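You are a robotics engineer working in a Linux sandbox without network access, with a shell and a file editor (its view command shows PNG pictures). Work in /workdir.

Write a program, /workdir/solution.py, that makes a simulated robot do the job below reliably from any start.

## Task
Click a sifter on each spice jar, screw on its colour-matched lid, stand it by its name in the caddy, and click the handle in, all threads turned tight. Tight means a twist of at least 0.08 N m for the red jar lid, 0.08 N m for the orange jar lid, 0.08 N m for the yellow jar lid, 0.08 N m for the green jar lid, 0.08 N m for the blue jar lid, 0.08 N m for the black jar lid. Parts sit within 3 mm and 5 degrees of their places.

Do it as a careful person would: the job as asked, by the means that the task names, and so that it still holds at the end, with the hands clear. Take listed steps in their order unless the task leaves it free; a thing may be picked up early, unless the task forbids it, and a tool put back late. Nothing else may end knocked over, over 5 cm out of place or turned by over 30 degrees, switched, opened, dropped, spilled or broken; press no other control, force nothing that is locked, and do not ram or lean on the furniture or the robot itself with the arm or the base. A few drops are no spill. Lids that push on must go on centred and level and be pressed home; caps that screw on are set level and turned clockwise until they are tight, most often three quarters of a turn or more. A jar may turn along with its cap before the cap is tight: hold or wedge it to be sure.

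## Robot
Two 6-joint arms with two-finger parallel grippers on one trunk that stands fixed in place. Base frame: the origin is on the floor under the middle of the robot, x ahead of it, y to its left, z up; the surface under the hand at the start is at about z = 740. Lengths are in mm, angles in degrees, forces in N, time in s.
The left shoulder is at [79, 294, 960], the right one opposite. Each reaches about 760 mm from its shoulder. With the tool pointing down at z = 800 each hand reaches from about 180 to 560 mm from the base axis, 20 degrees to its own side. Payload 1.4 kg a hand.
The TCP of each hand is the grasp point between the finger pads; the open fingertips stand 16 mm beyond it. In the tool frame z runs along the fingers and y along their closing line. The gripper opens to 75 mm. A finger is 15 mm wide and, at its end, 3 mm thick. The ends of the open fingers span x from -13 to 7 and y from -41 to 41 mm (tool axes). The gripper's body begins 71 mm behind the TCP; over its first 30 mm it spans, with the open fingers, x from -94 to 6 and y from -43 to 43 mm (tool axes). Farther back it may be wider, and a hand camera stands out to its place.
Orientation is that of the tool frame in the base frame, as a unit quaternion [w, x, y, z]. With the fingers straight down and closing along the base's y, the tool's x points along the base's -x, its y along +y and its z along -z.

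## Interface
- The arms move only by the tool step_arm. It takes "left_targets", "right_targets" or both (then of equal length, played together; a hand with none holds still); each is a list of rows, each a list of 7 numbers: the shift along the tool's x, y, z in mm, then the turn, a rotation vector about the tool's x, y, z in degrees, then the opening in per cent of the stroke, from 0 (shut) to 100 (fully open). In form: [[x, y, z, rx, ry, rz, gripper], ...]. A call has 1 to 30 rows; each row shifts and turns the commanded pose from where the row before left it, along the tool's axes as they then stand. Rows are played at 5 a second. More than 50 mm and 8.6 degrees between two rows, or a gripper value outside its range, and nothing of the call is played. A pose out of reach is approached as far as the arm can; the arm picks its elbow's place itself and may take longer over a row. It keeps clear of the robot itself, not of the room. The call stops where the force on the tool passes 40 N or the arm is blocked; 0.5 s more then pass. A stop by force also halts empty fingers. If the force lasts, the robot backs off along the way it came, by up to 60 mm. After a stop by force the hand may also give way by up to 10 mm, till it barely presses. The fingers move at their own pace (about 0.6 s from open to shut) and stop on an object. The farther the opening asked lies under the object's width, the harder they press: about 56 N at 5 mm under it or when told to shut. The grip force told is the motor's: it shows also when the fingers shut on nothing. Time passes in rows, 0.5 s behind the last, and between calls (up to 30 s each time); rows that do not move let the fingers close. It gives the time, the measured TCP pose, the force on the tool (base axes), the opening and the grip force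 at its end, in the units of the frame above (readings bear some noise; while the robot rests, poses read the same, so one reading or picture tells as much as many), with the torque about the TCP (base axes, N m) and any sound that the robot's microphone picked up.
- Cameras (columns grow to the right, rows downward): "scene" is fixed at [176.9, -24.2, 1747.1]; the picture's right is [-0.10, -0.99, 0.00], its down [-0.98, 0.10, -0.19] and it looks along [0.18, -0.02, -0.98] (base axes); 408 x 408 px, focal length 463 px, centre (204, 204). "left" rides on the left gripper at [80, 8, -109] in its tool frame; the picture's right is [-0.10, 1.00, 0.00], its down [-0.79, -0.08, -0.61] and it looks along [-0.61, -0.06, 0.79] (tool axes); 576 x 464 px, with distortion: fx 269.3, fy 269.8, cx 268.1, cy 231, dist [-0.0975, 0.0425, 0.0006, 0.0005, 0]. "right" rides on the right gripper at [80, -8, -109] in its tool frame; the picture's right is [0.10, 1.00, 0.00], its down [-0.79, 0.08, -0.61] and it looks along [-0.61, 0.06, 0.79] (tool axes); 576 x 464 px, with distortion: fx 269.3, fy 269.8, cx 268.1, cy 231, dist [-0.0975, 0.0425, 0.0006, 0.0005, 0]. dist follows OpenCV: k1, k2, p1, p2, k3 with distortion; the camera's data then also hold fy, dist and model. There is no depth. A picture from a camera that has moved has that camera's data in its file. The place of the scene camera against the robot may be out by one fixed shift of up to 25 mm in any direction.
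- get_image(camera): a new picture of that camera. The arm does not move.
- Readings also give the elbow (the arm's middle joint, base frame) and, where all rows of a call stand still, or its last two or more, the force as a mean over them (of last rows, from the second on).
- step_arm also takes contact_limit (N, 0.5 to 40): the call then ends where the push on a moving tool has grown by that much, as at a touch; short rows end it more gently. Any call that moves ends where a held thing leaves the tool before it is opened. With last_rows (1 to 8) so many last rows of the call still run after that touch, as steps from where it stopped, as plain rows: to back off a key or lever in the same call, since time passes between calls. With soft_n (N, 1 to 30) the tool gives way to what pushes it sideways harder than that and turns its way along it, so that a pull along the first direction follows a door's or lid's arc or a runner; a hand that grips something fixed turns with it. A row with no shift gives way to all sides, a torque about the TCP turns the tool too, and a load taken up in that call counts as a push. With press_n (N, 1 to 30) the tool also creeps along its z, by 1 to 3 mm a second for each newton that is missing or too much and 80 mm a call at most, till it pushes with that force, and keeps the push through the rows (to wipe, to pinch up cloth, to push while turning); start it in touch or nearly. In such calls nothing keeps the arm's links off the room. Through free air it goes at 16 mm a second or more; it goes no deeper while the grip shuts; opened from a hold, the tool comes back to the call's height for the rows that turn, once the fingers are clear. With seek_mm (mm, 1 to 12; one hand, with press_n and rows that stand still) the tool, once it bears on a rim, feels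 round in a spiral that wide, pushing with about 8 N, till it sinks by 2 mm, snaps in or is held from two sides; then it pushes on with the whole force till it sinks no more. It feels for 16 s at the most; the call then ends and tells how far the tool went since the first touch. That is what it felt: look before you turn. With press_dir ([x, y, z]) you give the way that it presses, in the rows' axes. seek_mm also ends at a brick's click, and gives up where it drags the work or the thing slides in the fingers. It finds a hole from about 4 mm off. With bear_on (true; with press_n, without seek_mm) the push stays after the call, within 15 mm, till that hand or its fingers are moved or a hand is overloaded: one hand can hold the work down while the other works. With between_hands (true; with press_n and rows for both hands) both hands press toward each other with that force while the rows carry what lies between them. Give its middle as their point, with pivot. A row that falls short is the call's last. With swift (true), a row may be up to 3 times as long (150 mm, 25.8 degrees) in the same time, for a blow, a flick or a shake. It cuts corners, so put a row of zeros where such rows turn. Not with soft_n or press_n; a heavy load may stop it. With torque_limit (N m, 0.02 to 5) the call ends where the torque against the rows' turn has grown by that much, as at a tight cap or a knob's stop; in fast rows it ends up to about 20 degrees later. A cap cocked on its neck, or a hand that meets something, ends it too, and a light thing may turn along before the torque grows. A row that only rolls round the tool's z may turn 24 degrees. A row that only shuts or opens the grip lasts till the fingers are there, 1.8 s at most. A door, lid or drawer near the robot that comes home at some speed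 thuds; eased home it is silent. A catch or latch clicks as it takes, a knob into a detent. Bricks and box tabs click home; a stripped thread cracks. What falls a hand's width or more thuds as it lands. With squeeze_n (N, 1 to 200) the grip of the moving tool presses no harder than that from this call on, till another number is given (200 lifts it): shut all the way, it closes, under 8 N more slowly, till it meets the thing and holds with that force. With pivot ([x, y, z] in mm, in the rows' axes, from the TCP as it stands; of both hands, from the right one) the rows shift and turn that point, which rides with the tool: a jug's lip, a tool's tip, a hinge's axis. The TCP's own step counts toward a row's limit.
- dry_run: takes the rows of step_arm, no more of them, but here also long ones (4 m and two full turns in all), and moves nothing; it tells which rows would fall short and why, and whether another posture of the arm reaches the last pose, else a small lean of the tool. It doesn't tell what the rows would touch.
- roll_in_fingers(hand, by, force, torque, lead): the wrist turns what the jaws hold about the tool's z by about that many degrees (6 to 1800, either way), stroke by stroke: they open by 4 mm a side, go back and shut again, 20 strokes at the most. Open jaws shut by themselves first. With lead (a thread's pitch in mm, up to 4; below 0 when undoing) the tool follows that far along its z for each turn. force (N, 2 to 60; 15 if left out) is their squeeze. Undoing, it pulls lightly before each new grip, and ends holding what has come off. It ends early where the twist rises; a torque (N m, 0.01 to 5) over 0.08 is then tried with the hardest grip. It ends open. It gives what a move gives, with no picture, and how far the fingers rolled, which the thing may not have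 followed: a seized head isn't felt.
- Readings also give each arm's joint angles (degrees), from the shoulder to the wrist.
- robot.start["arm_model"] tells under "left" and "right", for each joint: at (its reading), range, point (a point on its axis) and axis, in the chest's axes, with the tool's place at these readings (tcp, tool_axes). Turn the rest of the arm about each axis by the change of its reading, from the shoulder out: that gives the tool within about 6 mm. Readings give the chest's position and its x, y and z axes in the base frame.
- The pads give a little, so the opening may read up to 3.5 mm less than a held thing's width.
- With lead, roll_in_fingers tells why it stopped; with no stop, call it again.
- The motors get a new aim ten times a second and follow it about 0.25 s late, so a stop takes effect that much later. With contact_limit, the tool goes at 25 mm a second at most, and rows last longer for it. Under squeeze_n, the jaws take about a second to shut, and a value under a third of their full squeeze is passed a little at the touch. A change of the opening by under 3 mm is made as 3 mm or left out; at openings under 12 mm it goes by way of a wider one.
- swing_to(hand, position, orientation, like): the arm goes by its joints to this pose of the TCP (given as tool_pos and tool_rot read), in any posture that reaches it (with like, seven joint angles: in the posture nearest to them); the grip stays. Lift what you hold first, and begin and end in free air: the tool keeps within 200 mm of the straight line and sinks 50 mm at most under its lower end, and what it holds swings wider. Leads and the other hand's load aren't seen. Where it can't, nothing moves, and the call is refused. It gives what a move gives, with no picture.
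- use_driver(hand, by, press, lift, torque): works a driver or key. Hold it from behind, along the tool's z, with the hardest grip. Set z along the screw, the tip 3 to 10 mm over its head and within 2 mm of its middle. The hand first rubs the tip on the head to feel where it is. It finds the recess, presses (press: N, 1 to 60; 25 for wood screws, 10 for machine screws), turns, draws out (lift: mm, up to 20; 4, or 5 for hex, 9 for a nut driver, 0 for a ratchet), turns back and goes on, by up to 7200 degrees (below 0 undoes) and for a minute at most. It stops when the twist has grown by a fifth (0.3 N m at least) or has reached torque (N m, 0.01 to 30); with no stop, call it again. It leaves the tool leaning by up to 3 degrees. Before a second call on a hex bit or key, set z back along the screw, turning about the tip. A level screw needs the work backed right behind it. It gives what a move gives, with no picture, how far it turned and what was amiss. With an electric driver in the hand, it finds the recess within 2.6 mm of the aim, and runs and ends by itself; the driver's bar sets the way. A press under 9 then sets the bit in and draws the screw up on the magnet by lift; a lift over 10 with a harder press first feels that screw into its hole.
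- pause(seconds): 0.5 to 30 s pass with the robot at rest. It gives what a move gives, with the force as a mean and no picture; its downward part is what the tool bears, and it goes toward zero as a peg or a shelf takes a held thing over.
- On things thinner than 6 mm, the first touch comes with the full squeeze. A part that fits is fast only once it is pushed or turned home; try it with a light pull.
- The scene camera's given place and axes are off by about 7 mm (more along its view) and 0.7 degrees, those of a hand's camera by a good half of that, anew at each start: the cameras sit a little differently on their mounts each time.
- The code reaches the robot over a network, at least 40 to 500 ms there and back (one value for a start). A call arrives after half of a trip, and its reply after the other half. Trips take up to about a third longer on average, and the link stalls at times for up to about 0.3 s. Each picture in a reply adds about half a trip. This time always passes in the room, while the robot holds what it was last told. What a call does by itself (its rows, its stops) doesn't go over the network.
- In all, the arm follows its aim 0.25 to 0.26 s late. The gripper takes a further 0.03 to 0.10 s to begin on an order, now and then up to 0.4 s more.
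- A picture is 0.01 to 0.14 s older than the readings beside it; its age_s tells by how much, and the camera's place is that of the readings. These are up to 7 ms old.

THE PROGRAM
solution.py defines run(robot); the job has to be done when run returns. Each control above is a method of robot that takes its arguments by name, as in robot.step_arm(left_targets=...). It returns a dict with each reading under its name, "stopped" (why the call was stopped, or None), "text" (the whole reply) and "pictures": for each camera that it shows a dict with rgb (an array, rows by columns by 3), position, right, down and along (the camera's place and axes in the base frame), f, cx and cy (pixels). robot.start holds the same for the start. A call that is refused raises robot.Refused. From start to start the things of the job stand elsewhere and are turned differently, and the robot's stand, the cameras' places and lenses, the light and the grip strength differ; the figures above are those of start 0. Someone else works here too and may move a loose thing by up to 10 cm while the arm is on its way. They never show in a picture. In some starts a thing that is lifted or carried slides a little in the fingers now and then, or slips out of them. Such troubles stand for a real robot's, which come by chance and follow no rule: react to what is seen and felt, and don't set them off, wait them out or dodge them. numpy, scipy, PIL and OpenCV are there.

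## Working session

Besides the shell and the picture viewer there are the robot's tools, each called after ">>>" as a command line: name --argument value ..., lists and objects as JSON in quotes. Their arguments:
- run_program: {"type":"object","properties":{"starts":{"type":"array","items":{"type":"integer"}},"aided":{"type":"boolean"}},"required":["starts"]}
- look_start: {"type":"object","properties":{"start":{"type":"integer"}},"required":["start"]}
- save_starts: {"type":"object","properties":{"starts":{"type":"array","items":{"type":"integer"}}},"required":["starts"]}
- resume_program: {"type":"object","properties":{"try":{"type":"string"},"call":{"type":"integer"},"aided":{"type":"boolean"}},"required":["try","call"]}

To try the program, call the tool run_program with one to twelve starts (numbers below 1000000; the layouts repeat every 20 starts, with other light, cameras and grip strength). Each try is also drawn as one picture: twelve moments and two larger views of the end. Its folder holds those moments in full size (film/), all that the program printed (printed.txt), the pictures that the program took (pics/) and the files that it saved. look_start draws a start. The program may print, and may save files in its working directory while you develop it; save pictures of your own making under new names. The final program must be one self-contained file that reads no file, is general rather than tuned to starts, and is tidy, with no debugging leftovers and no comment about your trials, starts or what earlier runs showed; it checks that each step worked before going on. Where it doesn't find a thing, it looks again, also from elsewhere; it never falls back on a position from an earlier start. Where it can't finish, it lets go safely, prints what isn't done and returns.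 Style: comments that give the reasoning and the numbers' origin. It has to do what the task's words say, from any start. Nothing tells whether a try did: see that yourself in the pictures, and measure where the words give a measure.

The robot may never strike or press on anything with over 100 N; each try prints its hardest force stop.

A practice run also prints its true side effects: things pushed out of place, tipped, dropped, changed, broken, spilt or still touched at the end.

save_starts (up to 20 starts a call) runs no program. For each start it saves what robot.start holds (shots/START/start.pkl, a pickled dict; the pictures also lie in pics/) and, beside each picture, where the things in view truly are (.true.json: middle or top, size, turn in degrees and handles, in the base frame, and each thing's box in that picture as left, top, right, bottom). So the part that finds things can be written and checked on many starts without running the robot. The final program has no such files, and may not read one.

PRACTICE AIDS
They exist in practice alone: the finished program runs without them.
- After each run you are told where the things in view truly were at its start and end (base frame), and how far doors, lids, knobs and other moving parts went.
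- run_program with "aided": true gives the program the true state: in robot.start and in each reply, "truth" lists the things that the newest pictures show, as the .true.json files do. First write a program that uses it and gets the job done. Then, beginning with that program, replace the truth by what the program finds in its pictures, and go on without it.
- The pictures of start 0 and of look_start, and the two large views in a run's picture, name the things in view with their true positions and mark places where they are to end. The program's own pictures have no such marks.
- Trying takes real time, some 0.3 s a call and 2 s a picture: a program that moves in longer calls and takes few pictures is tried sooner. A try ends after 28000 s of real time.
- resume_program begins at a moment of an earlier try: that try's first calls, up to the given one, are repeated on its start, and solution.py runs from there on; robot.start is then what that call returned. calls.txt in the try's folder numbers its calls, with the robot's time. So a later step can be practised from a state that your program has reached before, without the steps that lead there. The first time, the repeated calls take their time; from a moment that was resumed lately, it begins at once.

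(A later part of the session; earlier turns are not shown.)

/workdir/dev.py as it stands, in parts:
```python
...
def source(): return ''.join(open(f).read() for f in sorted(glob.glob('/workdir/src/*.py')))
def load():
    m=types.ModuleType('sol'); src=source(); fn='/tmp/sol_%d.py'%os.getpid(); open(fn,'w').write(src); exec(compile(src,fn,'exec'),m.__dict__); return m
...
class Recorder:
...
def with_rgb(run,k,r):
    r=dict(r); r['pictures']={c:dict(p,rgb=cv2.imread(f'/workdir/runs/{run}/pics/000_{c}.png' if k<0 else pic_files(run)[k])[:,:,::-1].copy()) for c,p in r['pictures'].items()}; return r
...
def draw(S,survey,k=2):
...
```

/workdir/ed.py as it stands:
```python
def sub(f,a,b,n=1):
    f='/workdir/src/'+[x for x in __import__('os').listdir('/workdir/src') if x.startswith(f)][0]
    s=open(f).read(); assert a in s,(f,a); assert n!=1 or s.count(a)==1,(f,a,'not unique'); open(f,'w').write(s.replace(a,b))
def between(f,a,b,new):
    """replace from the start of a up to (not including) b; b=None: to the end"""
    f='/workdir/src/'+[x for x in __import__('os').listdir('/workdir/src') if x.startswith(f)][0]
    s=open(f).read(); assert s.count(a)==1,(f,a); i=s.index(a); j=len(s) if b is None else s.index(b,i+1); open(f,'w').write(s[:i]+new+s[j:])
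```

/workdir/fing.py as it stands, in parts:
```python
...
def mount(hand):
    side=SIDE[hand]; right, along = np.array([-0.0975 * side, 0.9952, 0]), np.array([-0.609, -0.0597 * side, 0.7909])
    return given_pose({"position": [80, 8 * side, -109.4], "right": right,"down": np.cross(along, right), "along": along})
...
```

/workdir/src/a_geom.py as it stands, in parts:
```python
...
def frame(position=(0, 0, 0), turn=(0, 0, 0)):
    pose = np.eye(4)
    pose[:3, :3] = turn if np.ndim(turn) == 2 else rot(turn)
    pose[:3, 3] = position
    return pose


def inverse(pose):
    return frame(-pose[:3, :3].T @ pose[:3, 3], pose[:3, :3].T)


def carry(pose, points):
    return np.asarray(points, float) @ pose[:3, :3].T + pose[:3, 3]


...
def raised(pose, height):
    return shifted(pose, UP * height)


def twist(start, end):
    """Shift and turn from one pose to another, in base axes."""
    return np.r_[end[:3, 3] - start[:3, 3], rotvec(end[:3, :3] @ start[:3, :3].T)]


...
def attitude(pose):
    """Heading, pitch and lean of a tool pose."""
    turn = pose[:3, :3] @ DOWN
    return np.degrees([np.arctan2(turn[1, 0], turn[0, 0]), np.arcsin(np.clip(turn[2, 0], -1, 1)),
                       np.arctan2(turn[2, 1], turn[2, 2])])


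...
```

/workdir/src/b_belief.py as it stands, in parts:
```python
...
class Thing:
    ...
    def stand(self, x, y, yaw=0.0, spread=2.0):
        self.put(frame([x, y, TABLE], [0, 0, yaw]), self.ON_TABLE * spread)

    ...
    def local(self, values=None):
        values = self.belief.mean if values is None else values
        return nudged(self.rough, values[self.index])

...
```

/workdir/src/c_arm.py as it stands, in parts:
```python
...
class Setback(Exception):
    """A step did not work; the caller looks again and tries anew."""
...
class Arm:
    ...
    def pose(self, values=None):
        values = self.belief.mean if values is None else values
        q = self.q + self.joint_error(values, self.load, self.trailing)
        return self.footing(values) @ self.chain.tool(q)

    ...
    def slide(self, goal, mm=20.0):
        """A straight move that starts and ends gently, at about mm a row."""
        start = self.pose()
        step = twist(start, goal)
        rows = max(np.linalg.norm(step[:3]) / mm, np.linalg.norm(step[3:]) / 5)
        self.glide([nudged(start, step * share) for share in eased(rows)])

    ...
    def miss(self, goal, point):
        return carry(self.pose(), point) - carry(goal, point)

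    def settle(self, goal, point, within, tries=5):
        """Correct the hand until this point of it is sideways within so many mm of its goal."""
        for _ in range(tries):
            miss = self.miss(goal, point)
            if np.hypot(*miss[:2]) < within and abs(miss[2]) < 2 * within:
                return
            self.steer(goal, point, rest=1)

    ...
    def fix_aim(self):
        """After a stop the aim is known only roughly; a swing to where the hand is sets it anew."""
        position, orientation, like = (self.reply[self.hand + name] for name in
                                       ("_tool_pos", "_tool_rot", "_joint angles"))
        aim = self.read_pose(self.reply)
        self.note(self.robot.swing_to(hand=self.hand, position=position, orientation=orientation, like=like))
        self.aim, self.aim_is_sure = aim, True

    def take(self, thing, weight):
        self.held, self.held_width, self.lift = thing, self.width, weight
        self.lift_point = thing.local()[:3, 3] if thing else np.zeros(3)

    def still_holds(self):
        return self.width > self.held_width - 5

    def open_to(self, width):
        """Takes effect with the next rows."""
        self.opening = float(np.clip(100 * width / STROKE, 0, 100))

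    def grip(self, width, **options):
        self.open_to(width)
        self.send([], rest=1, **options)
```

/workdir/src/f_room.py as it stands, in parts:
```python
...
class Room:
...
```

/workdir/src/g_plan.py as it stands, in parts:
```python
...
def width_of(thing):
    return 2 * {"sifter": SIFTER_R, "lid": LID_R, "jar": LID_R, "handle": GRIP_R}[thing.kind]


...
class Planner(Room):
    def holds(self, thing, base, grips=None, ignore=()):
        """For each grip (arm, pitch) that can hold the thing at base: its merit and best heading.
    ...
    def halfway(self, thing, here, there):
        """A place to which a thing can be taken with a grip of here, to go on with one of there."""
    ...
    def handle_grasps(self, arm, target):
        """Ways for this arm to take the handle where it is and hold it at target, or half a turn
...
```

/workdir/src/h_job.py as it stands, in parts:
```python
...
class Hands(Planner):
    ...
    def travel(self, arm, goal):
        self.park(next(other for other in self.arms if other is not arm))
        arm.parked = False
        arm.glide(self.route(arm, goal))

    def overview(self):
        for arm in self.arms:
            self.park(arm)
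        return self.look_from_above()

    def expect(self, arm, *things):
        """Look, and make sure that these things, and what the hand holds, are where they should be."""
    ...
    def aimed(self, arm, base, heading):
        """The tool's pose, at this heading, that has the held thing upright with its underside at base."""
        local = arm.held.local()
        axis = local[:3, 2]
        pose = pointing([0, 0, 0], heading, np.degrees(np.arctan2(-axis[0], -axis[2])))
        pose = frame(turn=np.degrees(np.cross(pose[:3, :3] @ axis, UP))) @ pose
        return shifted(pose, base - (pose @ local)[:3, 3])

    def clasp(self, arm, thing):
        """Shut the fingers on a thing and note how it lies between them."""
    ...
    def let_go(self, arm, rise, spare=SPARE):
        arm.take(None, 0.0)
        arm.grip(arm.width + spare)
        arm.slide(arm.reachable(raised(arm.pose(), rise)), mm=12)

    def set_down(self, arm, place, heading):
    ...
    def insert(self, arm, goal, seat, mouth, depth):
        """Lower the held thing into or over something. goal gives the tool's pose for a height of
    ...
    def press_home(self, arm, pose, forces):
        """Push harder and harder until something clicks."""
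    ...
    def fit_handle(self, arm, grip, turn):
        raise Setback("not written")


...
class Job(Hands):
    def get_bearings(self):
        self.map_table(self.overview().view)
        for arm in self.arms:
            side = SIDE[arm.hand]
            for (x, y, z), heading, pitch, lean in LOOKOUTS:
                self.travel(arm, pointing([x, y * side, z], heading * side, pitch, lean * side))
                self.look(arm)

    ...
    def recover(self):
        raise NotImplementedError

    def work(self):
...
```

```bash
cd /workdir && cat src/h_job.py sim.py dev.py ed.py lay.py
```

```text
# --------------------------------------------------------------------------
# Skills
# --------------------------------------------------------------------------

SQUEEZE = {"sifter": 30, "lid": 40, "jar": 40, "handle": 56}    # N
WEIGHT = {"sifter": 0.0, "lid": 0.1, "jar": 1.2, "handle": 0.6}  # N, by how far each pulls the hand down
THREAD_PITCH = 4.0
SIFTER_RESTS, LID_RESTS = 73.0, 67.0    # their undersides when laid on a jar, before the click or turn
TIGHT = 0.13                            # N m: the 0.08 asked for, and a margin for the reading's error


class Hands(Planner):
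    def park(self, arm):
        """Out to the side, where it is clear of the other arm and of the scene camera's view."""
        if not arm.parked:
            side = SIDE[arm.hand]
            arm.glide(self.route(arm, pointing([200, 480 * side, 1000], 50 * side)))
            arm.parked = True

    def travel(self, arm, goal):
        self.park(next(other for other in self.arms if other is not arm))
        arm.parked = False
        arm.glide(self.route(arm, goal))

    def overview(self):
        for arm in self.arms:
            self.park(arm)
        return self.look_from_above()

    def expect(self, arm, *things):
        """Look, and make sure that these things, and what the hand holds, are where they should be."""
        held, before = arm.held, [thing.at for thing in things]
        for slide in (1, 3):
            if held:
                if not arm.still_holds():
                    raise Setback(f"the {held} slipped out")
                # Between flat pads a thing can slide and turn in their plane only.
                self.belief.loosen(held.index, slide * np.array([0.8, 0.05, 0.8, 0.1, 1.0, 0.1]))
            survey = self.look(arm)
            if not held or survey.sees(held):
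                break
        else:
            raise Setback(f"the {held} doesn't lie in the fingers as it should")
        for thing, place in zip(things, before):
            if not survey.sees(thing):
                self.missed.add(thing.holder or thing)
                raise Setback(f"the {thing} isn't to be seen in its place")
            if apart(thing.at, place) > 12:
                raise Setback(f"the {thing} has been moved")

    def aimed(self, arm, base, heading):
        """The tool's pose, at this heading, that has the held thing upright with its underside at base."""
        local = arm.held.local()
        axis = local[:3, 2]
        pose = pointing([0, 0, 0], heading, np.degrees(np.arctan2(-axis[0], -axis[2])))
        pose = frame(turn=np.degrees(np.cross(pose[:3, :3] @ axis, UP))) @ pose
        return shifted(pose, base - (pose @ local)[:3, 3])

    def clasp(self, arm, thing):
        """Shut the fingers on a thing and note how it lies between them."""
        arm.grip(0, squeeze_n=SQUEEZE[thing.kind])
        arm.send([], rest=2)
        if abs(arm.width - (width_of(thing) - 1.5)) > 3:      # the pads give by 1.5 mm
            raise Setback(f"the fingers shut to {arm.width:.0f} mm on the {thing}")
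        local = inverse(arm.pose()) @ thing.pose()
        # The pads centre it and square it up.
        axis, pivot = (local[:3, 0], UP * GRIP_Z) if thing is self.handle else (local[:3, 2], UP * 0)
        local = frame(local[:3, 3], rot(np.degrees(np.cross(axis, axis * [1, 0, 1]))) @ local[:3, :3])
        bite = pivot if thing is self.handle else UP * bite_height(thing, 0)
        local[:3, 3] += (carry(inverse(arm.pose()) @ thing.pose(), bite) * [1, 0, 1]) - carry(local, bite)
        thing.put(local, [0.6, 0.3, 0.6, 0.3, 0.6, 0.3], arm)
        arm.take(thing, WEIGHT[thing.kind])

    def pick(self, arm, thing, pitch, heading):
        self.attempt = (thing, arm, pitch)
        above = height_of(thing) - bite_height(thing, pitch) + 32
        arm.open_to(width_of(thing) + SPARE)
        self.travel(arm, raised(grasp(thing, thing.at, heading, pitch), above))
        self.expect(arm, thing)
        goal = grasp(thing, thing.at, heading, pitch)
        arm.slide(goal, mm=9)
        arm.settle(goal, BITE, 1.0, tries=2)
        self.clasp(arm, thing)

    def let_go(self, arm, rise, spare=SPARE):
        arm.take(None, 0.0)
        arm.grip(arm.width + spare)
        arm.slide(arm.reachable(raised(arm.pose(), rise)), mm=12)

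    def set_down(self, arm, place, heading):
        thing = arm.held
        self.travel(arm, self.aimed(arm, place + UP * 18, heading))
        self.expect(arm)
        if min(gap_to(t, place) for t in self.known if t.holder is None) < width_of(thing) / 2 + 4:
            raise Setback("the place for setting it down is taken")
        arm.slide(self.aimed(arm, place - UP * 2, heading), mm=3)
        thing.stand(*thing.at[:2])
        self.let_go(arm, height_of(thing) - bite_height(thing, 0) + 32)
        self.expect(arm, thing)

    def shift(self, thing, place, here):
        _, arm, pitch, taking, setting = shared(here, self.holds(thing, place, list(here)))
        self.pick(arm, thing, pitch, taking)
        self.set_down(arm, place, setting)

    def insert(self, arm, goal, seat, mouth, depth):
        """Lower the held thing into or over something. goal gives the tool's pose for a height of
        its underside; it has gone in once it sinks from mouth to near depth under a light push."""
        self.travel(arm, goal(mouth + 20))
        self.expect(arm, seat)
        for attempt in range(8):
            point = arm.held.local()[:3, 3]
            arm.slide(goal(mouth + 4), mm=5)
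            self.expect(arm, seat)
            # If it keeps landing on the rim, the picture misleads: feel round it in a widening spiral.
            aside = level(137.5 * attempt, 0.8 * np.sqrt(max(attempt - 1, 0)))
            arm.settle(shifted(goal(mouth + 3), aside), point, 0.5)
            arm.steer(shifted(goal(depth), aside), point, mm=1.5)
            arm.bear([goal(depth)] * 2, [2, 4], point, rest=1)
            if arm.miss(goal(depth), point)[2] < (mouth - depth) / 2:
                return
            arm.take(arm.held, WEIGHT[arm.held.kind])
        raise Setback(f"the {arm.held} keeps landing on the rim of the {seat}")

    def press_home(self, arm, pose, forces):
        """Push harder and harder until something clicks."""
        point, arm.heard = arm.held.local()[:3, 3], ""
        for force in forces:
            arm.bear([pose] * 3, np.linspace(-arm.lift, force, 4)[1:], point, rest=2)
            if any(sound in arm.heard for sound in ("snap", "click")):
                break
        clicked = any(sound in arm.heard for sound in ("snap", "click"))
        self.ease_off(arm, pose)
        return clicked

    def ease_off(self, arm, pose):
        arm.bear([pose] * 4, -arm.lift * np.array([0.65, 0.35, 0.1, 0]), arm.lift_point)

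    def click_sifter(self, sifter, jar, arm, pitch, taking, setting):
        def goal(height):
            return self.aimed(arm, jar.at + UP * height, setting)

        self.pick(arm, sifter, pitch, taking)
        self.insert(arm, goal, jar, JAR_H, SIFTER_RESTS)
        if not self.press_home(arm, goal(SIFTED_H - SIFTER_H), (15, 23, 31)):
            raise Setback(f"the sifter didn't click on the {jar}")
        self.sifters.remove(sifter)
        jar.top = "sifter"
        self.belief.loosen(jar.index, Thing.ON_TABLE)
        self.let_go(arm, 35)
        self.expect(arm, jar)

    def put_lid_on(self, lid, jar, arm, taking, span):
        self.pick(arm, lid, 0, taking)
        self.insert(arm, lambda height: self.aimed(arm, jar.at + UP * height, span[1]), jar, SIFTED_H, LID_RESTS)
        self.lids.remove(lid)
        jar.top = "lid"
        self.belief.loosen(jar.index, Thing.ON_TABLE)
        self.turn_lid(arm, lid, jar, span)

    def regrip_lid(self, arm, lid, jar, span):
        """Take hold of a lid that is on its jar, at the start of the turning range."""
        self.travel(arm, grasp(lid, jar.at + UP * (CAPPED_H - LID_H + 45), span[1], 0))

    def turn_lid(self, arm, lid, jar, span):
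        """Turn in strokes until the twist has grown to TIGHT. The hand bears down on the lid, which
        holds the jar by its friction on the table: 6 mN m for each newton, so 0.18 N m at 30 N."""
        heading, turned, twists = span[1], 0.0, []
        while turned < 1000:
            if heading < span[0] + 5:
                self.ease_off(arm, self.aimed(arm, lid.at, heading))
                self.wind_back(arm, lid, jar, span)
                heading = span[1]
            # The thread is started gently; the twist then rises over the last 50 degrees.
            force = 8 if turned < 90 else 30
            rising = len(twists) > 2 and twists[-1] - np.median(twists) > 0.03
            step, height = min(15 if rising else 45 if turned < 270 else 25, heading - span[0]), lid.at[2] - TABLE
            shares = np.linspace(0, 1, int(step / 7) + 3)[1:]
            poses = [self.aimed(arm, jar.at + UP * (height - THREAD_PITCH * step * share / 360), heading - step * share)
                     for share in shares]
            arm.bear(poses, np.interp(shares, [0, 0.6], [-arm.lift, force]), lid.local()[:3, 3], rest=2)
            heading, turned = heading - step, turned + step
            if not arm.still_holds():
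                raise Setback(f"the {lid} slipped out")
            if force == 30:
                twists.append(arm.twist)
            if len(twists) > 2 and arm.twist - np.percentile(twists, 30) > TIGHT:
                self.tight.add(jar)
                break
        self.ease_off(arm, self.aimed(arm, lid.at, heading))
        jar.stand(*lid.at[:2])
        self.let_go(arm, 40)
        self.expect(arm, jar)

    def wind_back(self, arm, lid, jar, span):
        base = np.r_[jar.at[:2], lid.at[2]]
        lid.put(frame(base), np.zeros(6))
        arm.take(None, 0.0)
        arm.grip(TURN_OPENING)
        start = attitude(arm.pose())[0]
        sweep = (span[1] - start) % 360
        arm.glide([grasp(lid, base, start + sweep * share, 0) for share in eased(sweep / 7)])
        arm.settle(grasp(lid, base, span[1], 0), BITE, 1.0, tries=2)
        self.clasp(arm, lid)

    def stand_in_well(self, jar, arm, pitch, taking, setting):
        def goal(height):
            return self.aimed(arm, self.well(jar, height), setting)

        self.pick(arm, jar, pitch, taking)
        self.insert(arm, goal, self.caddy, CADDY_SIZE[2], WELL_FLOOR)
        jar.put(frame([*WELLS[jar.colour], WELL_FLOOR]), [0.5, 0.5, 0.5, 1, 1, 0.01], self.caddy)
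        self.belief.loosen(self.caddy.index, Thing.ON_TABLE * 0.5)
        self.let_go(arm, 40, spare=11)
        self.expect(arm, jar)

    def well(self, jar, height=WELL_FLOOR):
        return carry(self.caddy.pose(), [*WELLS[jar.colour], height])

    def fit_handle(self, arm, grip, turn):
        raise Setback("not written")


# --------------------------------------------------------------------------
# The job
# --------------------------------------------------------------------------

# Places (for the left arm; mirrored for the right), heading, pitch and lean from which a hand's camera
# looks the table over. They differ in every joint, which tells the joints' errors apart.
LOOKOUTS = (((310, 100, 955), -5, 5, 0), ((420, 110, 955), 5, 22, -10), ((330, 280, 940), 15, 10, 10),
            ((320, 30, 935), -70, 10, -12), ((340, 60, 935), 35, 15, 0))


class Job(Hands):
    def get_bearings(self):
        self.map_table(self.overview().view)
        for arm in self.arms:
            side = SIDE[arm.hand]
            for (x, y, z), heading, pitch, lean in LOOKOUTS:
                self.travel(arm, pointing([x, y * side, z], heading * side, pitch, lean * side))
                self.look(arm)

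    def keen(self, arm):
        """Changing arms takes time."""
        return 0.0 if arm.parked else 0.6

    def nearest_foot(self, point):
        return min(apart(point, arm.chain.foot) for arm in self.arms)

    def relays(self, thing, here, there):
        place = self.halfway(thing, here, there)
        if place is not None:
            yield lambda: self.shift(thing, place, here)

    def bench_steps(self):
        """Lids are turned with the hand upright, which only reaches 46 cm: bring the jars within that."""
        for jar in sorted(self.jars_at_hand(), key=lambda jar: self.nearest_foot(jar.at)):
            if jar not in self.tight and not any(self.turning_range(arm, jar, jar.at) for arm in self.arms):
                here = self.holds(jar, jar.at)
                place = self.bench(jar, here)
                if place is not None:
                    yield lambda: self.shift(jar, place, here)

    def sifter_steps(self):
        sifters, jars = [s for s in self.sifters if s in self.known], [j for j in self.jars_at_hand() if not j.top]
        if not (sifters and jars):
            return
        heres = {sifter: self.holds(sifter, sifter.at) for sifter in sifters}
        theres = {jar: self.holds(sifters[0], jar.at + UP * SIFTER_RESTS, ignore=[jar]) for jar in jars}
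        ways = {sifter: [(shared(heres[sifter], theres[jar]), jar) for jar in jars
                         if shared(heres[sifter], theres[jar])] for sifter in sifters}
        # The sifter with the fewest jars open to it chooses first.
        for sifter in sorted(sifters, key=lambda s: (not ways[s], len(ways[s]), self.nearest_foot(s.at))):
            if ways[sifter]:
                way, jar = max(ways[sifter], key=lambda option: option[0][0] + self.keen(option[0][1]))
                yield lambda: self.click_sifter(sifter, jar, *way[1:])
            else:
                yield from self.relays(sifter, heres[sifter], max(theres.values(), key=len))

    def lid_steps(self):
        options = []
        for jar in self.jars_at_hand():
            lid = self.lids_by_colour[jar.colour]
            if jar.top == "sifter" and lid in self.known:
                spans = {arm: self.turning_range(arm, jar, jar.at) for arm in self.arms}
                there = {(arm, 0): ((span[1] - span[0]) / 100, span) for arm, span in spans.items() if span}
                here = self.holds(lid, lid.at)
                way = shared(here, there)
                rank = way[0] / 10 + self.keen(way[1]) if way else max([self.keen(a) for a, _ in here] + [0])
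                options.append((rank, lid, jar, way, here, there))
        for _, lid, jar, way, here, there in sorted(options, key=lambda option: -option[0]):
            if way:
                yield lambda: self.put_lid_on(lid, jar, way[1], *way[3:])
            else:
                yield from self.relays(lid, here, there)

    def well_steps(self):
        """Far wells first: reaching for them, the hand's camera passes low over the near ones."""
        jars = [jar for jar in self.jars_at_hand() if jar in self.tight]
        for jar in sorted(jars, key=lambda jar: -self.nearest_foot(self.well(jar)) - self.well(jar)[0] / 2):
            here, there = self.holds(jar, jar.at), self.holds(jar, self.well(jar))
            way = shared(here, there)
            if way:
                yield lambda: self.stand_in_well(jar, *way[1:])
            else:
                yield from self.relays(jar, here, there)

    def handle_steps(self):
        if self.handle.holder is self.stand and all(jar.holder is self.caddy for jar in self.jars):
            target = self.caddy.pose() @ frame(UP * HANDLE_FLOOR)
            options = [(merit, arm, grip, turn) for arm in self.arms
                       for merit, grip, turn in self.handle_grasps(arm, target)]
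            if options:
                yield lambda: self.fit_handle(*max(options, key=lambda option: option[0])[1:])

    def jars_at_hand(self):
        return [jar for jar in self.jars if jar in self.known and jar.holder is None]

    def next_step(self):
        stages = (self.bench_steps, self.sifter_steps, self.lid_steps, self.well_steps, self.handle_steps)
        return next(itertools.chain.from_iterable(stage() for stage in stages), None)

    def recover(self):
        raise NotImplementedError

    def work(self):
        self.get_bearings()
        for _ in range(90):
            try:
                if self.missed:
                    self.overview()
                    self.missed.clear()
                step = self.next_step()
                if step is None:
                    return
                step()
            except Setback as setback:
                print(setback)
                self.failed.append(self.attempt)
                self.recover()


def run(robot):
    Job(robot).work()
"""offline planner test: perfect arms, no pictures"""
from dev import *
S=load(); globals().update({k:v for k,v in S.__dict__.items() if not k.startswith('__')})
L=pickle.load(open('layouts.pkl','rb'))
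class Seen:
    def sees(s,t): return True
def send(a,aims,rest=0,**o):
    a.rows=getattr(a,'rows',0)+len(aims)+rest+3
    if aims: a.set_angles(a.target if a.lift<0 else aims[-1]-GIVE*a.effort(aims[-1])); 
    if not a.held: a.width=a.opening*.75
    a.heard='snap'
def follow(a,path,rest=0):
    a.rows=getattr(a,'rows',0)+len(path)+rest+3
    if path: a.set_angles(path[-1])
    if not a.held: a.width=a.opening*.75
    return np.zeros(6),np.zeros(6)
def bear(a,poses,forces,point,rest=0):
    a.lift_point=point; a.lift=-forces[-1]; follow(a,a.angles_along(poses),rest); a.heard='snap'
Arm.send=send; Arm.follow=follow; Arm.bear=bear
class J(Job):
    def look(s,a): s.pics+=1; return Seen()
    def look_from_above(s): return type('x',(),{'view':None})
    def map_table(s,v): pass
    def clasp(s,a,t):
        g=a.grip; a.grip=lambda *k,**o:None; a.send=lambda *k,**o:None; a.width=width_of(t)-1.5; a.opening=0; Job.clasp(s,a,t); del a.grip,a.send
    def turn_lid(s,a,lid,jar,span):
        s.log+='/%d'%(span[1]-span[0]); a.glide([s.aimed(a,lid.at,h) for h in np.arange(span[1],span[0],-7)]); s.tight.add(jar); s.let_go(a,40)
    def pick(s,a,t,p,h): s.log+=' %s%s%s%d'%(a.hand[0].upper(),(t.colour or '')[:3],t.kind[0],p); Job.pick(s,a,t,p,h)
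    def set_down(s,a,p,h): s.log+='>(%d,%d)'%tuple(p[:2]); Job.set_down(s,a,p,h)
    def fit_handle(s,a,grip,turn):
        f=grip[:3,2]; s.log+=' HANDLE %s tilt %d az %d'%(a.hand,np.degrees(np.arccos(-f[2])),bearing(f)); s.handle.holder=s.caddy
    def recover(s): import traceback; traceback.print_exc(); raise StopIteration
def make(s,items):
    st=pickle.load(open(f'shots/{s}/start.pkl','rb')); j=J(type('r',(),{'start':st})); j.log=''; j.pics=0
    for k,c,p,yaw in items: next(t for t in j.things if t.kind==k and t.colour==c and t.rough is None).stand(*p,yaw)
    for t in j.things:
        if t.rough is None:
            free=np.min([gap_to(o,GRID) for o in j.known],0); d=np.linalg.norm(GRID-([300,-60] if t.kind=='sifter' else [290,200]),axis=-1)+1000*(free<45); t.stand(*GRID[np.unravel_index(d.argmin(),d.shape)])
    m=np.zeros(GRID.shape[:2],np.uint8); pts=[t.at[:2] for t in j.known]; lo=min(t.at[0] for t in j.sifters); pts.append(np.array([lo+20,min(t.at[1] for t in j.jars)-30]))
    cv2.fillConvexPoly(m,cv2.convexHull(np.array([(p-GRID[0,0])[::-1]/CELL for p in pts],np.int32)),1); j.bare=m>0
    return j
if __name__=='__main__':
  for s in map(int,sys.argv[1:]):
    j=make(s,L[s]); t=time.time()
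    try: j.work()
    except StopIteration: pass
    print(s,'%.0fs'%(time.time()-t),'robot %.0fs'%(sum(a.rows for a in j.arms)/5),'pics',j.pics,'DONE' if j.handle.holder is j.caddy else 'LEFT %s'%[str(x) for x in j.jars if x.holder is None],j.log,flush=True)
"""development helpers: build, record, replay, draw"""
import glob, pickle, json, os, sys, time, types
import numpy as np, cv2
np.set_printoptions(precision=2,suppress=True,linewidth=200)
def source(): return ''.join(open(f).read() for f in sorted(glob.glob('/workdir/src/*.py')))
def load():
    m=types.ModuleType('sol'); src=source(); fn='/tmp/sol_%d.py'%os.getpid(); open(fn,'w').write(src); exec(compile(src,fn,'exec'),m.__dict__); return m
def strip(r):
    r=dict(r); r['pictures']={c:{k:v for k,v in p.items() if k!='rgb'} for c,p in r.get('pictures',{}).items()}; return r
class Recorder:
    def __init__(s,robot):
        s._r=robot; s.Refused=robot.Refused; s.start=robot.start; s.n=0; s.f=open('calls.pkl','wb'); pickle.dump(('start',{},strip(robot.start)),s.f); s.truth=robot.start.get('truth')
    def __getattr__(s,name):
        def call(**kw):
            s.n+=1
            try: r=getattr(s._r,name)(**kw)
            except s.Refused as e:
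                pickle.dump((name,kw,{'refused':str(e)}),s.f); s.f.flush(); raise
            pickle.dump((name,kw,strip(r)),s.f); s.f.flush(); s.truth=r.get('truth') or s.truth; return r
        return call
def calls(run):
    out=[]; f=open(f'/workdir/runs/{run}/calls.pkl','rb')
    while True:
        try: out.append(pickle.load(f))
        except EOFError: return out
def pic_files(run):
    fs=sorted(glob.glob(f'/workdir/runs/{run}/pics/*.png'),key=lambda f:int(os.path.basename(f).split('_')[0])); return [f for f in fs if not os.path.basename(f).startswith('000_')]
def with_rgb(run,k,r):
    r=dict(r); r['pictures']={c:dict(p,rgb=cv2.imread(f'/workdir/runs/{run}/pics/000_{c}.png' if k<0 else pic_files(run)[k])[:,:,::-1].copy()) for c,p in r['pictures'].items()}; return r
class End(BaseException): pass
class Replay:
    class Refused(Exception): pass
    def __init__(s,run,stop=10**9):
        s.run=run; s.c=calls(run); s.n=0; s.stop=stop; s.k=-1; s.start=with_rgb(run,-1,s.c[0][2]); s.truth=s.start.get('truth')
    def __getattr__(s,name):
        def call(**kw):
            s.n+=1
            if s.n>=min(len(s.c),s.stop) or s.c[s.n][0]!=name: raise End(s.n)
            r=s.c[s.n][2]
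            if 'refused' in r: raise s.Refused(r['refused'])
            s.truth=r.get('truth') or s.truth
            s.k+=name=='get_image'
            return with_rgb(s.run,s.k,r)
        return call
def draw(S,survey,k=2):
    v=survey.view; im=v.rgb[:,:,::-1].copy(); cs,_=cv2.findContours(v.hidden,cv2.RETR_LIST,cv2.CHAIN_APPROX_SIMPLE); cv2.drawContours(im,cs,-1,(255,0,255),1)
    im=cv2.resize(im,None,fx=k,fy=k,interpolation=cv2.INTER_CUBIC)
    for t in [S.Trace(v,th,survey.things) for th in survey.things if th.rough is not None]:
        if len(t)<12: continue
        o,ok=t.edges(v,2); px=v.project(t.points())
        for p,g in zip(px,ok&(abs(o)<.9)): cv2.circle(im,tuple(int(x) for x in ((p+.5)*k-.5)*16),int(8*k),(0,255,0) if g else (0,0,255),-1,cv2.LINE_AA,4)
        cv2.putText(im,'%.2f'%survey.support.get(t.thing,0),tuple(int(x) for x in px.mean(0)*k),0,.2*k,(255,0,0),1,cv2.LINE_AA)
    return im
def sheet(ims,cols,path='/workdir/v/a.png'):
    h=max(i.shape[0] for i in ims); w=max(i.shape[1] for i in ims)
    ims=[np.pad(i,((0,h-i.shape[0]),(0,w-i.shape[1]),(0,0))) for i in ims]
    while len(ims)%cols: ims.append(np.zeros_like(ims[0]))
    cv2.imwrite(path,np.vstack([np.hstack(ims[i:i+cols]) for i in range(0,len(ims),cols)]))
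def sub(f,a,b,n=1):
    f='/workdir/src/'+[x for x in __import__('os').listdir('/workdir/src') if x.startswith(f)][0]
    s=open(f).read(); assert a in s,(f,a); assert n!=1 or s.count(a)==1,(f,a,'not unique'); open(f,'w').write(s.replace(a,b))
def between(f,a,b,new):
    """replace from the start of a up to (not including) b; b=None: to the end"""
    f='/workdir/src/'+[x for x in __import__('os').listdir('/workdir/src') if x.startswith(f)][0]
    s=open(f).read(); assert s.count(a)==1,(f,a); i=s.index(a); j=len(s) if b is None else s.index(b,i+1); open(f,'w').write(s[:i]+new+s[j:])
from fd import *
L={}
for s in range(20):
    st=pickle.load(open(f'shots/{s}/start.pkl','rb')); pic=st['pictures']['scene']
    if s in (3,5,7,8,13,14,15,16):
        r=f'012_start{s}'; pic=with_rgb(r,0,[x for x in calls(r) if x[0]=='get_image'][0][2])['pictures']['scene']
    room=Room(Fake(st,pic)); sv=room.look_from_above(); tr=truth(s); items=[]
    for t in tr:
        n=t['name'].split(); k=n[-1]; items.append((k,COL.get(n[0]) if k=='jar' else n[0] if k=='lid' else None,np.array(t['centre'][:2],float),t['yaw']))
    e=errors(room,tr); ok=np.linalg.norm(e-np.nanmedian(e,0),axis=1)<15; P=np.array([i[2] for i in items]); M=np.linalg.lstsq(np.c_[(P+e)[ok],np.ones(ok.sum())],P[ok],rcond=None)[0]
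    for t in room.known:
        p=np.r_[t.at[:2],1]@M
        if t.kind!='handle' and (t.kind=='stand' or str(t) in('blue lid','black lid') or t.kind=='sifter' and min(apart(p,i[2]) for i in items)>40): items.append((t.kind,t.colour,p,bearing(t.pose()[:3,0])))
    if s==12: items.append(('stand',None,np.array([600,265.]),90))
    L[s]=items; print(s,len(items),end='; ')
pickle.dump(L,open('layouts.pkl','wb'))
```

View /workdir/start0/pics/000_scene.png

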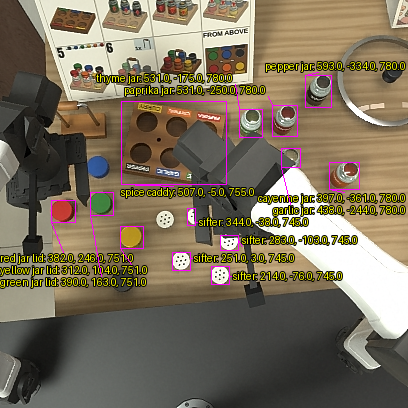

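```bash
cd /workdir && export OMP_NUM_THREADS=1 OPENBLAS_NUM_THREADS=1 && (python3 sim.py 0 1 2 3 4 5 6 7 8 9 > /tmp/s1.txt 2>&1 & python3 sim.py 10 11 12 13 14 15 16 17 18 19 > /tmp/s2.txt 2>&1; wait); cat /tmp/s1.txt /tmp/s2.txt | cut -c1-700
```

```text
0 11s robot 655s pics 97 DONE  Rredj0>(348,-276) Rgrej10>(396,84) Rblaj20>(300,-360) Rs-12 Rs10 Rs0 Rs0 Rs0 Ls0 Lgrel0/200 Lblul0>(300,-12) Rblal-12>(276,-108) Rblul0/200 Rblal0/200 Ryell0/200 Lredl0>(288,-12) Loral0>(288,84) Rredl0/200 Roral0/200 Lyelj30 Roraj30 Rredj20 Rbluj20 Rblaj30 Lgrej20 HANDLE left tilt 18 az -104
1 12s robot 658s pics 97 DONE  Rblaj20>(372,-228) Rgrej20>(324,-312) Rredj50>(444,180) Rs0 Rs0 Rs0 Rs0 Rs20 Ls0 Lredl0/200 Lgrel-12>(288,36) Lblul0>(288,-60) Lblal0>(336,-12) Loral0>(372,72) Rgrel0/200 Rblul0/200 Rblal0/200 Roral0/200 Ryell0/200 Lblaj40 Ryelj40 Rbluj50 Roraj30 Lgrej50 Lredj10 HANDLE left tilt 42 az -136
2 13s robot 625s pics 94 DONE  Rredj40>(312,0) Rgrej40>(348,-276) Rs0 Rs20 Rs20 Rs0 Rs10 Lredl0/200 Lgrel0>(252,72) Lblul0>(348,84) Lblal0>(276,-72) Loral0>(360,-60) Rgrel0/200 Rblul0/200 Roral0/200 Rblal0/200 Rblaj20 Rbluj30 Rgrej40 Roraj20 Lredj0 Rs-12 Ryell0/200 Ryelj30 HANDLE left tilt 36 az -64
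3 11s robot 641s pics 88 DONE  Rredj20>(420,108) Rbluj10>(264,12) Rgrej20>(324,108) Rs-12 Rs-12 Rs0 Rs0 Ls0 Lgrel0/200 Lblul0/200 Loral0>(348,-12) Roral0/200 Rblal0/200 Lgrej30 Ryell0/200 Rbluj20 Ls-12 Lredl0/200 Rblaj10 Lredj10 Roraj0 Ryelj0 HANDLE left tilt 29 az -104
4 9s robot 549s pics 84 LEFT ['blue jar']  Rbluj10>(324,-336) Rredj20>(264,-48) Rgrej30>(480,-300) Rblaj50>(264,-228) Rs20 Rs10 Rs10 Rs0 Rs0 Rs0 Ryell0/200 Rgrel0/200 Rblal0/200 Lredl0/200 Loral0>(312,36) Roral0/200 Rgrej30 Rblaj10 Lredj10 Roraj0 Ryelj0
5 7s robot 343s pics 54 LEFT ['green jar', 'blue jar', 'red jar', 'orange jar']  Rs0 Rs0 Rs0 Rs10 Rs0 Rs20 Lblal-12>(324,0) Lyell0>(288,-84) Ryell0/200 Rblal0/180 Rblaj0 Ryelj0
6 15s robot 658s pics 100 DONE  Rredj0>(300,-324) Rgrej20>(264,-240) Rs-12 Rs-12 Rs0 Rs-12 Rs0 Rs0 Lyell0>(288,24) Lgrel0>(288,-60) Lblul0>(288,120) Lblal0>(252,72) Lredl0>(240,-108) Loral0>(312,-132) Rgrel0/200 Rblal0/200 Ryell0/200 Rredl0/200 Rblul0/200 Roral0/200 Rredj30 Rgrej20 Roraj20 Rbluj0 Ryelj10 Rblaj0 HANDLE left tilt 18 az -64
7 10s robot 618s pics 91 DONE  Rredj20>(276,-36) Rblaj30>(456,-372) Rs-12 Ls0 Rs40 Rs10 Rs0 Rgrel0/200 Rblal0/200 Lredl0/200 Lblul0>(348,24) Loral0>(288,60) Rblul0/200 Roral0/200 Rredj30 Rs-12 Lyell-12>(288,36) Ryell0/200 Rgrej20 Roraj20 Rbluj10 Ryelj10 Rblaj0 HANDLE left tilt 42 az -64
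8 10s robot 611s pics 91 DONE  Rredj20>(336,-348) Rgrej30>(348,-444) Rs0 Rs0 Rs0 Rs0 Rs0 Rs0 Rblal0/200 Ryell0/200 Rgrel0/200 Lblul0>(324,0) Lredl0>(252,-60) Loral0>(336,-84) Rblul0/200 Roral0/200 Rredl0/200 Rblaj30 Ryelj20 Rbluj20 Roraj10 Rgrej10 Rredj0 HANDLE left tilt 59 az -55
9 12s robot 640s pics 97 DONE  Rblaj10>(360,-300) Rbluj10>(456,-192) Rgrej10>(276,-108) Rredj30>(336,228) Rs0 Rs40 Rs10 Rs0 Rs0 Ls0 Lgrel0/200 Lredl0/200 Lblul0>(324,0) Lblal-12>(252,60) Loral0>(324,72) Rblul0/200 Rblal0/200 Roral0/200 Ryell0/200 Rblaj30 Lbluj40 Lgrej20 Lyelj20 Roraj30 Lredj0 HANDLE left tilt 18 az -104
10 11s robot 639s pics 94 DONE  Rredj0>(336,-360) Rblaj20>(420,-156) Rgrej30>(360,120) Rs0 Rs0 Rs0 Rs0 Rs20 Ls0 Lgrel0/200 Lblul0>(300,-12) Lredl0>(288,-108) Loral0>(264,36) Rredl0/200 Roral0/200 Rblul0/200 Ryell0/200 Rblal0/200 Rblaj40 Rbluj30 Ryelj20 Lgrej20 Roraj20 Rredj0 HANDLE left tilt 54 az -136
11 13s robot 551s pics 83 LEFT ['red jar']  Rredj10>(276,120) Rgrej30>(324,216) Rs0 Rs-12 Rs20 Rs0 Ls0 Lgrel0/200 Lblul0>(288,-24) Lblal0>(288,48) Loral0>(288,-120) Rblul0/200 Roral0/200 Rblal0/200 Lgrej20 Lyell0>(288,-24) Ryell0/200 Rbluj10 Roraj20 Rblaj10 Ryelj10
12 10s robot 610s pics 94 DONE  Rredj20>(288,-276) Rgrej30>(276,-372) Rs0 Rs0 Rs20 Rs0 Rs0 Rs10 Ryell0/200 Rgrel0/200 Lblul0>(300,12) Lblal0>(288,-84) Lredl0>(288,108) Loral0>(348,60) Rblul0/200 Rblal0/200 Rredl0/200 Roral0/200 Rgrej20 Rbluj20 Rblaj10 Rredj10 Roraj0 Ryelj0 HANDLE left tilt 24 az -127
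13 12s robot 655s pics 100 DONE  Rblaj20>(360,-204) Rredj50>(396,192) Rgrej40>(336,-300) Rs0 Rs0 Rs0 Rs0 Rs10 Ls10 Lredl0/200 Lgrel0>(324,0) Lblul0>(324,-96) Lblal-12>(324,72) Loral0>(372,-48) Ryell-12>(396,-132) Rgrel0/200 Rblul0/200 Rblal0/200 Roral0/200 Ryell0/200 Rbluj40 Lgrej50 Rblaj30 Roraj30 Lredj30 Ryelj30 HANDLE left tilt 42 az -87
14 11s robot 643s pics 97 DONE  Rblaj20>(336,96) Rgrej20>(264,36) Rredj40>(468,-300) Rs10 Rs0 Rs0 Rs20 Rs0 Ls10 Lgrel0/200 Lblal0/200 Lblul0>(336,-24) Lredl0>(276,-96) Loral0>(276,-24) Lyell0>(360,36) Rredl0/200 Rblul0/200 Ryell0/200 Roral0/200 Lyelj50 Lblaj40 Roraj30 Lbluj50 Rredj20 Lgrej10 HANDLE left tilt 42 az -64
15 12s robot 671s pics 97 DONE  Rredj10>(300,-240) Rblaj30>(384,132) Rgrej50>(276,-336) Rs0 Rs0 Rs20 Rs0 Rs0 Ls0 Lblal0/200 Lgrel0>(324,0) Lblul0>(288,84) Lredl0>(264,-72) Loral0>(264,12) Rgrel0/200 Rredl0/200 Roral0/200 Rblul0/200 Ryell0/200 Lyelj40 Lblaj30 Roraj30 Lbluj50 Rredj10 Rgrej30 HANDLE left tilt 36 az -160
16 13s robot 660s pics 100 DONE  Rblaj20>(420,-240) Rredj20>(324,-216) Lgrej40>(312,312) Ls-12 Rs-12 Rs-12 Rs10 Rs0 Rs10 Lgrel0/200 Lblul0>(288,24) Lredl0>(288,120) Loral0>(264,-36) Lyell0>(324,-24) Roral0/200 Rblul0/200 Ryell0/200 Rredl0/200 Rbluj30 Lgrej0 Lblal0>(288,24) Rblal0/200 Rblaj20 Ryelj10 Roraj20 Rredj30 HANDLE left tilt 6 az -80
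17 12s robot 623s pics 97 DONE  Rgrej20>(348,-216) Rredj20>(336,48) Rs0 Rs0 Rs0 Rs-12 Rs0 Rs20 Rgrel0/200 Lyell0>(300,-96) Lredl0/200 Lblul0>(240,36) Lblal0>(288,-24) Loral0>(348,-12) Lblal0>(276,-24) Ryell0/200 Rblul0/200 Rblal0/200 Roral0/200 Rblaj40 Ryelj30 Rbluj30 Roraj20 Lredj10 Rgrej20 HANDLE left tilt 29 az -55
18 12s robot 682s pics 97 DONE  Rredj20>(384,120) Rblaj30>(384,-180) Rgrej30>(312,0) Rs0 Ls0 Rs-12 Rs-12 Rs20 Rs0 Lgrel0/200 Lredl0/200 Lblul0>(288,-96) Lblal0>(288,96) Loral0>(372,12) Lyell0>(348,-60) Roral0/200 Rblal0/200 Ryell0/200 Rblul0/200 Rbluj30 Rblaj20 Lgrej20 Roraj20 Ryelj10 Lredj0 HANDLE left tilt 18 az -80
19 11s robot 654s pics 97 DONE  Rgrej10>(348,-288) Rredj20>(324,-384) Rblaj50>(384,-24) Rs0 Rs0 Rs0 Rs0 Rs0 Rs0 Ryell0/200 Lblal0/200 Lgrel0>(288,24) Lblul0>(288,-72) Lredl0>(300,96) Loral0>(360,48) Rgrel0/200 Rredl0/200 Roral0/200 Rblul0/200 Rgrej30 Rbluj20 Rblaj20 Rredj20 Roraj0 Ryelj0 HANDLE left tilt 29 az -120
```

```bash
cd /workdir && cat > /tmp/p.py <<'EOF'
from ed import *
between('h','    def fit_handle(self, arm, grip, turn):','\n\n# ----','''    def fit_handle(self, arm, grip, turn):
        def goal(height):
            return self.caddy.pose() @ frame(UP * height, [0, 0, turn]) @ inverse(handle.local())

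        handle = self.handle
        self.attempt = (handle, arm, 0)
        arm.open_to(width_of(handle) + 2 * SPARE)
        self.travel(arm, handle.pose() @ grip @ frame(UP * -45))
        self.expect(arm, handle)
        taking = handle.pose() @ grip
        arm.slide(taking, mm=9)
        arm.settle(taking, BITE, 1.0, tries=2)
        self.clasp(arm, handle)
        arm.slide(raised(arm.pose(), STAND_SIZE[2] + 12), mm=5)
        self.insert(arm, goal, self.caddy, CADDY_SIZE[2], HANDLE_RESTS)
        if not self.press_home(arm, goal(HANDLE_FLOOR), (12, 20, 28, 34)):
            raise Setback("the handle didn't click in")
        handle.put(frame(UP * HANDLE_FLOOR, [0, 0, turn]), [0.3, 0.3, 3, 0.5, 0.3, 0.3], self.caddy)
        arm.take(None, 0.0)
        arm.grip(arm.width + 2 * SPARE)
        arm.slide(arm.pose() @ frame(UP * -45), mm=12)
        self.expect(arm, handle)
''')
sub('h','SIFTER_RESTS, LID_RESTS = 73.0, 67.0 ','HANDLE_RESTS = 18.0\nSIFTER_RESTS, LID_RESTS = 73.0, 67.0 ')
between('h','    def recover(self):','    def work(self):','''    def recover(self):
        """Free the hands without harm, whatever they were doing."""
        for arm in self.arms:
            if arm.parked:
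                continue
            if not arm.aim_is_sure:
                arm.fix_aim()
            thing = arm.held
            if thing and arm.still_holds() and thing in self.things and thing is not self.handle:
                arm.take(thing, WEIGHT[thing.kind])
                arm.slide(raised(arm.pose(), 25), mm=8)
                pitch = min(PITCHES, key=lambda p: abs(p - attitude(self.aimed(arm, thing.at, 0))[1]))
                here = {(arm, pitch): (0, 0)}
                place = self.halfway(thing, here, here)
                self.set_down(arm, place, self.holds(thing, place, here)[arm, pitch][1])
            elif thing or arm.opening == 0:
                if thing in self.things:
                    thing.stand(*thing.at[:2])
                    self.missed.add(thing)
                self.let_go(arm, 40)

''')
EOF
python3 /tmp/p.py
cat > trial.py <<'EOF'
"""dev wrapper: logs, annotated pictures, state snapshots"""
import sys; sys.path.insert(0,'/workdir')
import dev, os, pickle, time, traceback, numpy as np, cv2
COL={'paprika':'red','cayenne':'orange','curry':'yellow','thyme':'green','garlic':'blue','pepper':'black'}
def build(src=None):
    S=dev.load(src); sys.modules['sol']=S; return S
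class Stop(BaseException): pass
def instrument(S,R,out,pics=True,snap=True):
    def log(*a): print('[%d|%.0f]'%(R.n,R.clock),*a,file=out,flush=True)
    S.print=lambda *a,**k:(log('PRINT',*a),print(*a))
    S.log=log; depth=[0]
    def fmt(x):
        if isinstance(x,S.Arm): return x.hand[0].upper()
        if isinstance(x,(float,np.floating)): return '%.1f'%x
        if isinstance(x,np.ndarray): return str(np.round(x[:3,3] if x.ndim==2 else x,1))
        if isinstance(x,(tuple,list)): return '('+','.join(map(fmt,x))+')'
        return '' if callable(x) or isinstance(x,dict) else str(x)
    def wrap(cls,name,after=None,before=True):
        if not hasattr(cls,name): return
        f=getattr(cls,name)
        def g(s,*a,**k):
            if before: log(name,*map(fmt,a))
            r=f(s,*a,**k)
            if after: after(s,r,*a)
            return r
        setattr(cls,name,g)
    for n in 'pick set_down shift insert press_home click_sifter put_lid_on turn_lid tighten stand_in_well fit_handle recover overview'.split(): wrap(S.Job,n)
    wrap(S.Job,'clasp',lambda s,r,a,t,*_:log('  clasped w=%.1f'%a.width,'local',fmt(t.local())),False)
    def settled(a,r,goal,point,*_): log('  settled',fmt(a.miss(goal,point)),'rot',fmt(S.twist(goal,a.pose())[3:]))
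    wrap(S.Arm,'settle',settled,False)
    def bore(a,r,poses,forces,point,*_): log('  bear F=%.0f'%forces[-1],'miss',fmt(a.miss(poses[-1],point)),'z=%.1f'%(S.carry(a.pose(),point)[2]-740),'hd=%.0f'%S.attitude(a.pose())[0],'ft',fmt(a.force),'tq=%.3f'%a.twist,'w=%.1f'%a.width,a.reply.get('heard') or '')
    wrap(S.Arm,'bear',bore,False)
    study=S.Room.study
    def st(s,survey):
        before={t:t.at.copy() for t in s.known}; held={a:(a.held,a.held.local()) for a in s.arms if a.held}; ap={a:a.pose() for a in s.arms}
        t0=time.process_time(); r=study(s,survey); R.k+=1
        a=next((a for a in s.arms if a.mount[0] in survey.camera_index),None)
        sup=[v for t,v in survey.support.items() if survey.visible[t]>.5]
        msg='  pic %d %s n=%d sup=%.2f'%(R.k,a.hand if a else 'scene',len(sup),np.median(sup) if sup else 0)
        if a: msg+=' dhand '+fmt(S.twist(ap[a],a.pose())[:3])
        for a,(h,l) in held.items(): msg+=' held %.2f d%s'%(survey.support.get(h,0),fmt(S.twist(l,h.local())))
        mv=['%s%s'%(t,fmt(t.at-before[t])) for t in s.known if t in before and t.holder is None and np.linalg.norm(t.at-before[t])>4]
        if mv and R.k>4: msg+=' MOVED '+';'.join(mv)
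        new=[str(t) for t in s.known if t not in before]
        if new: msg+=' new %d'%len(new)
        if s.missed: msg+=' MISSED '+','.join(map(str,s.missed))
        log(msg,'cpu %.1f'%(time.process_time()-t0))
        if pics: os.makedirs('ann',exist_ok=True); cv2.imwrite('ann/%03d.jpg'%R.k,dev.draw(S,survey),[cv2.IMWRITE_JPEG_QUALITY,85])
        return r
    S.Room.study=st
    ns=S.Job.next_step
    def nx(s):
        if snap:
            os.makedirs('state',exist_ok=True); rs=[(o,o.robot) for o in [s,*s.arms]]
            for o,_ in rs: o.robot=None
            pickle.dump(s,open('state/%d.pkl'%R.n,'wb'))
            for o,r in rs: o.robot=r
        t0=time.process_time(); r=ns(s); log('--- next (plan %.1fs)'%(time.process_time()-t0)); return r
    S.Job.next_step=nx
    return log
def run(robot,mode=None):
    open('src.py','w').write(dev.source())
    S=build(); R=dev.Recorder(robot); log=instrument(S,R,open('log.txt','w'))
    try:
        if mode: mode(S,R,int(os.getcwd().split('start')[-1].split('_')[0]))
        else: S.run(R)
    except Stop: log('STOP')
    except Exception: log(traceback.format_exc()); print(traceback.format_exc()[-400:])
    log('END')
def restore(S,R,run,n):
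    j=pickle.load(open(f'/workdir/runs/{run}/state/{n}.pkl','rb'))
    for o in [j,*j.arms]: o.robot=R
    return j
EOF
python3 - <<'EOF'
s=open('/workdir/dev.py').read()
s=s.replace("def load():\n    m=types.ModuleType('sol'); src=source();","def load(src=None):\n    m=types.ModuleType('sol'); src=src or source();")
s=s.replace("s.start=robot.start; s.n=0; s.f","s.start=robot.start; s.n=0; s.k=0; s.clock=0; s.f")
s=s.replace("s.truth=r.get('truth') or s.truth; return r","s.truth=r.get('truth') or s.truth; s.clock=r.get('clock',s.clock); return r")
s=s.replace("s.stop=stop; s.k=-1;","s.stop=stop; s.kk=-1; s.k=0; s.clock=0;").replace("s.k+=name=='get_image'","s.kk+=name=='get_image'; s.clock=r.get('clock',s.clock)").replace("return with_rgb(s.run,s.k,r)","return with_rgb(s.run,s.kk,r)")
open('/workdir/dev.py','w').write(s)
EOF
cat > solution.py <<'EOF'
import sys; sys.path.insert(0,'/workdir')
import trial
def mode(S,R,start):
    j=S.Job(R)
    if start in (6,):
        j.get_bearings()
        target=j.caddy.pose()@S.frame(S.UP*S.HANDLE_FLOOR)
        o=[(m,a,g,t) for a in j.arms for m,g,t in j.handle_grasps(a,target)]
        j.fit_handle(*max(o,key=lambda o:o[0])[1:]); j.overview()
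    else:
        n=[0]; rec=j.recover
        def r():
            n[0]+=1
            if n[0]>3: raise trial.Stop
            rec()
        j.recover=r; j.work()
def run(robot): trial.run(robot,mode)
EOF
python3 -c "import trial; trial.build()"; cat lg.sh cl.py
```

```text
#!/bin/bash
tail -n +${2:-1} /workdir/runs/$1/log.txt | sed 's/, \[740.0, 820.0\]//; s/\.0,/,/g; s/\.0\]/]/g; s/  */ /g' | cut -c1-${3:-220}
import sys
from dev import *
STD=('clock','tool_pos','tool_rot','ft_force','mean force','torque:','grip_','joint angles','elbow:','chest','joints allow','taken')
def extra(r): return ' | '.join(l for l in r.get('text','').split('\n') if not (any(k in l[:32] for k in STD)))+r.get('refused','')
if __name__=='__main__':
    C=calls(sys.argv[1]); a,b=(int(sys.argv[2]),int(sys.argv[3])) if len(sys.argv)>2 else (0,10**9)
    for i,(n,kw,r) in enumerate(C):
        if not a<=i<=b: continue
        e=extra(r); h='left' if 'left_targets' in kw or kw.get('hand')=='left' else 'right'
        if len(sys.argv)>2 and 'clock' in r: print(i,n[:5],h[0],len(kw.get(h+'_targets',[])),{k:v for k,v in kw.items() if 'targets' not in k and k!='hand'},r['clock'],r[h+'_tool_pos'],'F',r[h+'_ft_force'],'T',r[h+'_torque'],'w',r[h+'_grip_width'],e)
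        elif e: print(i,n,h,e)
```

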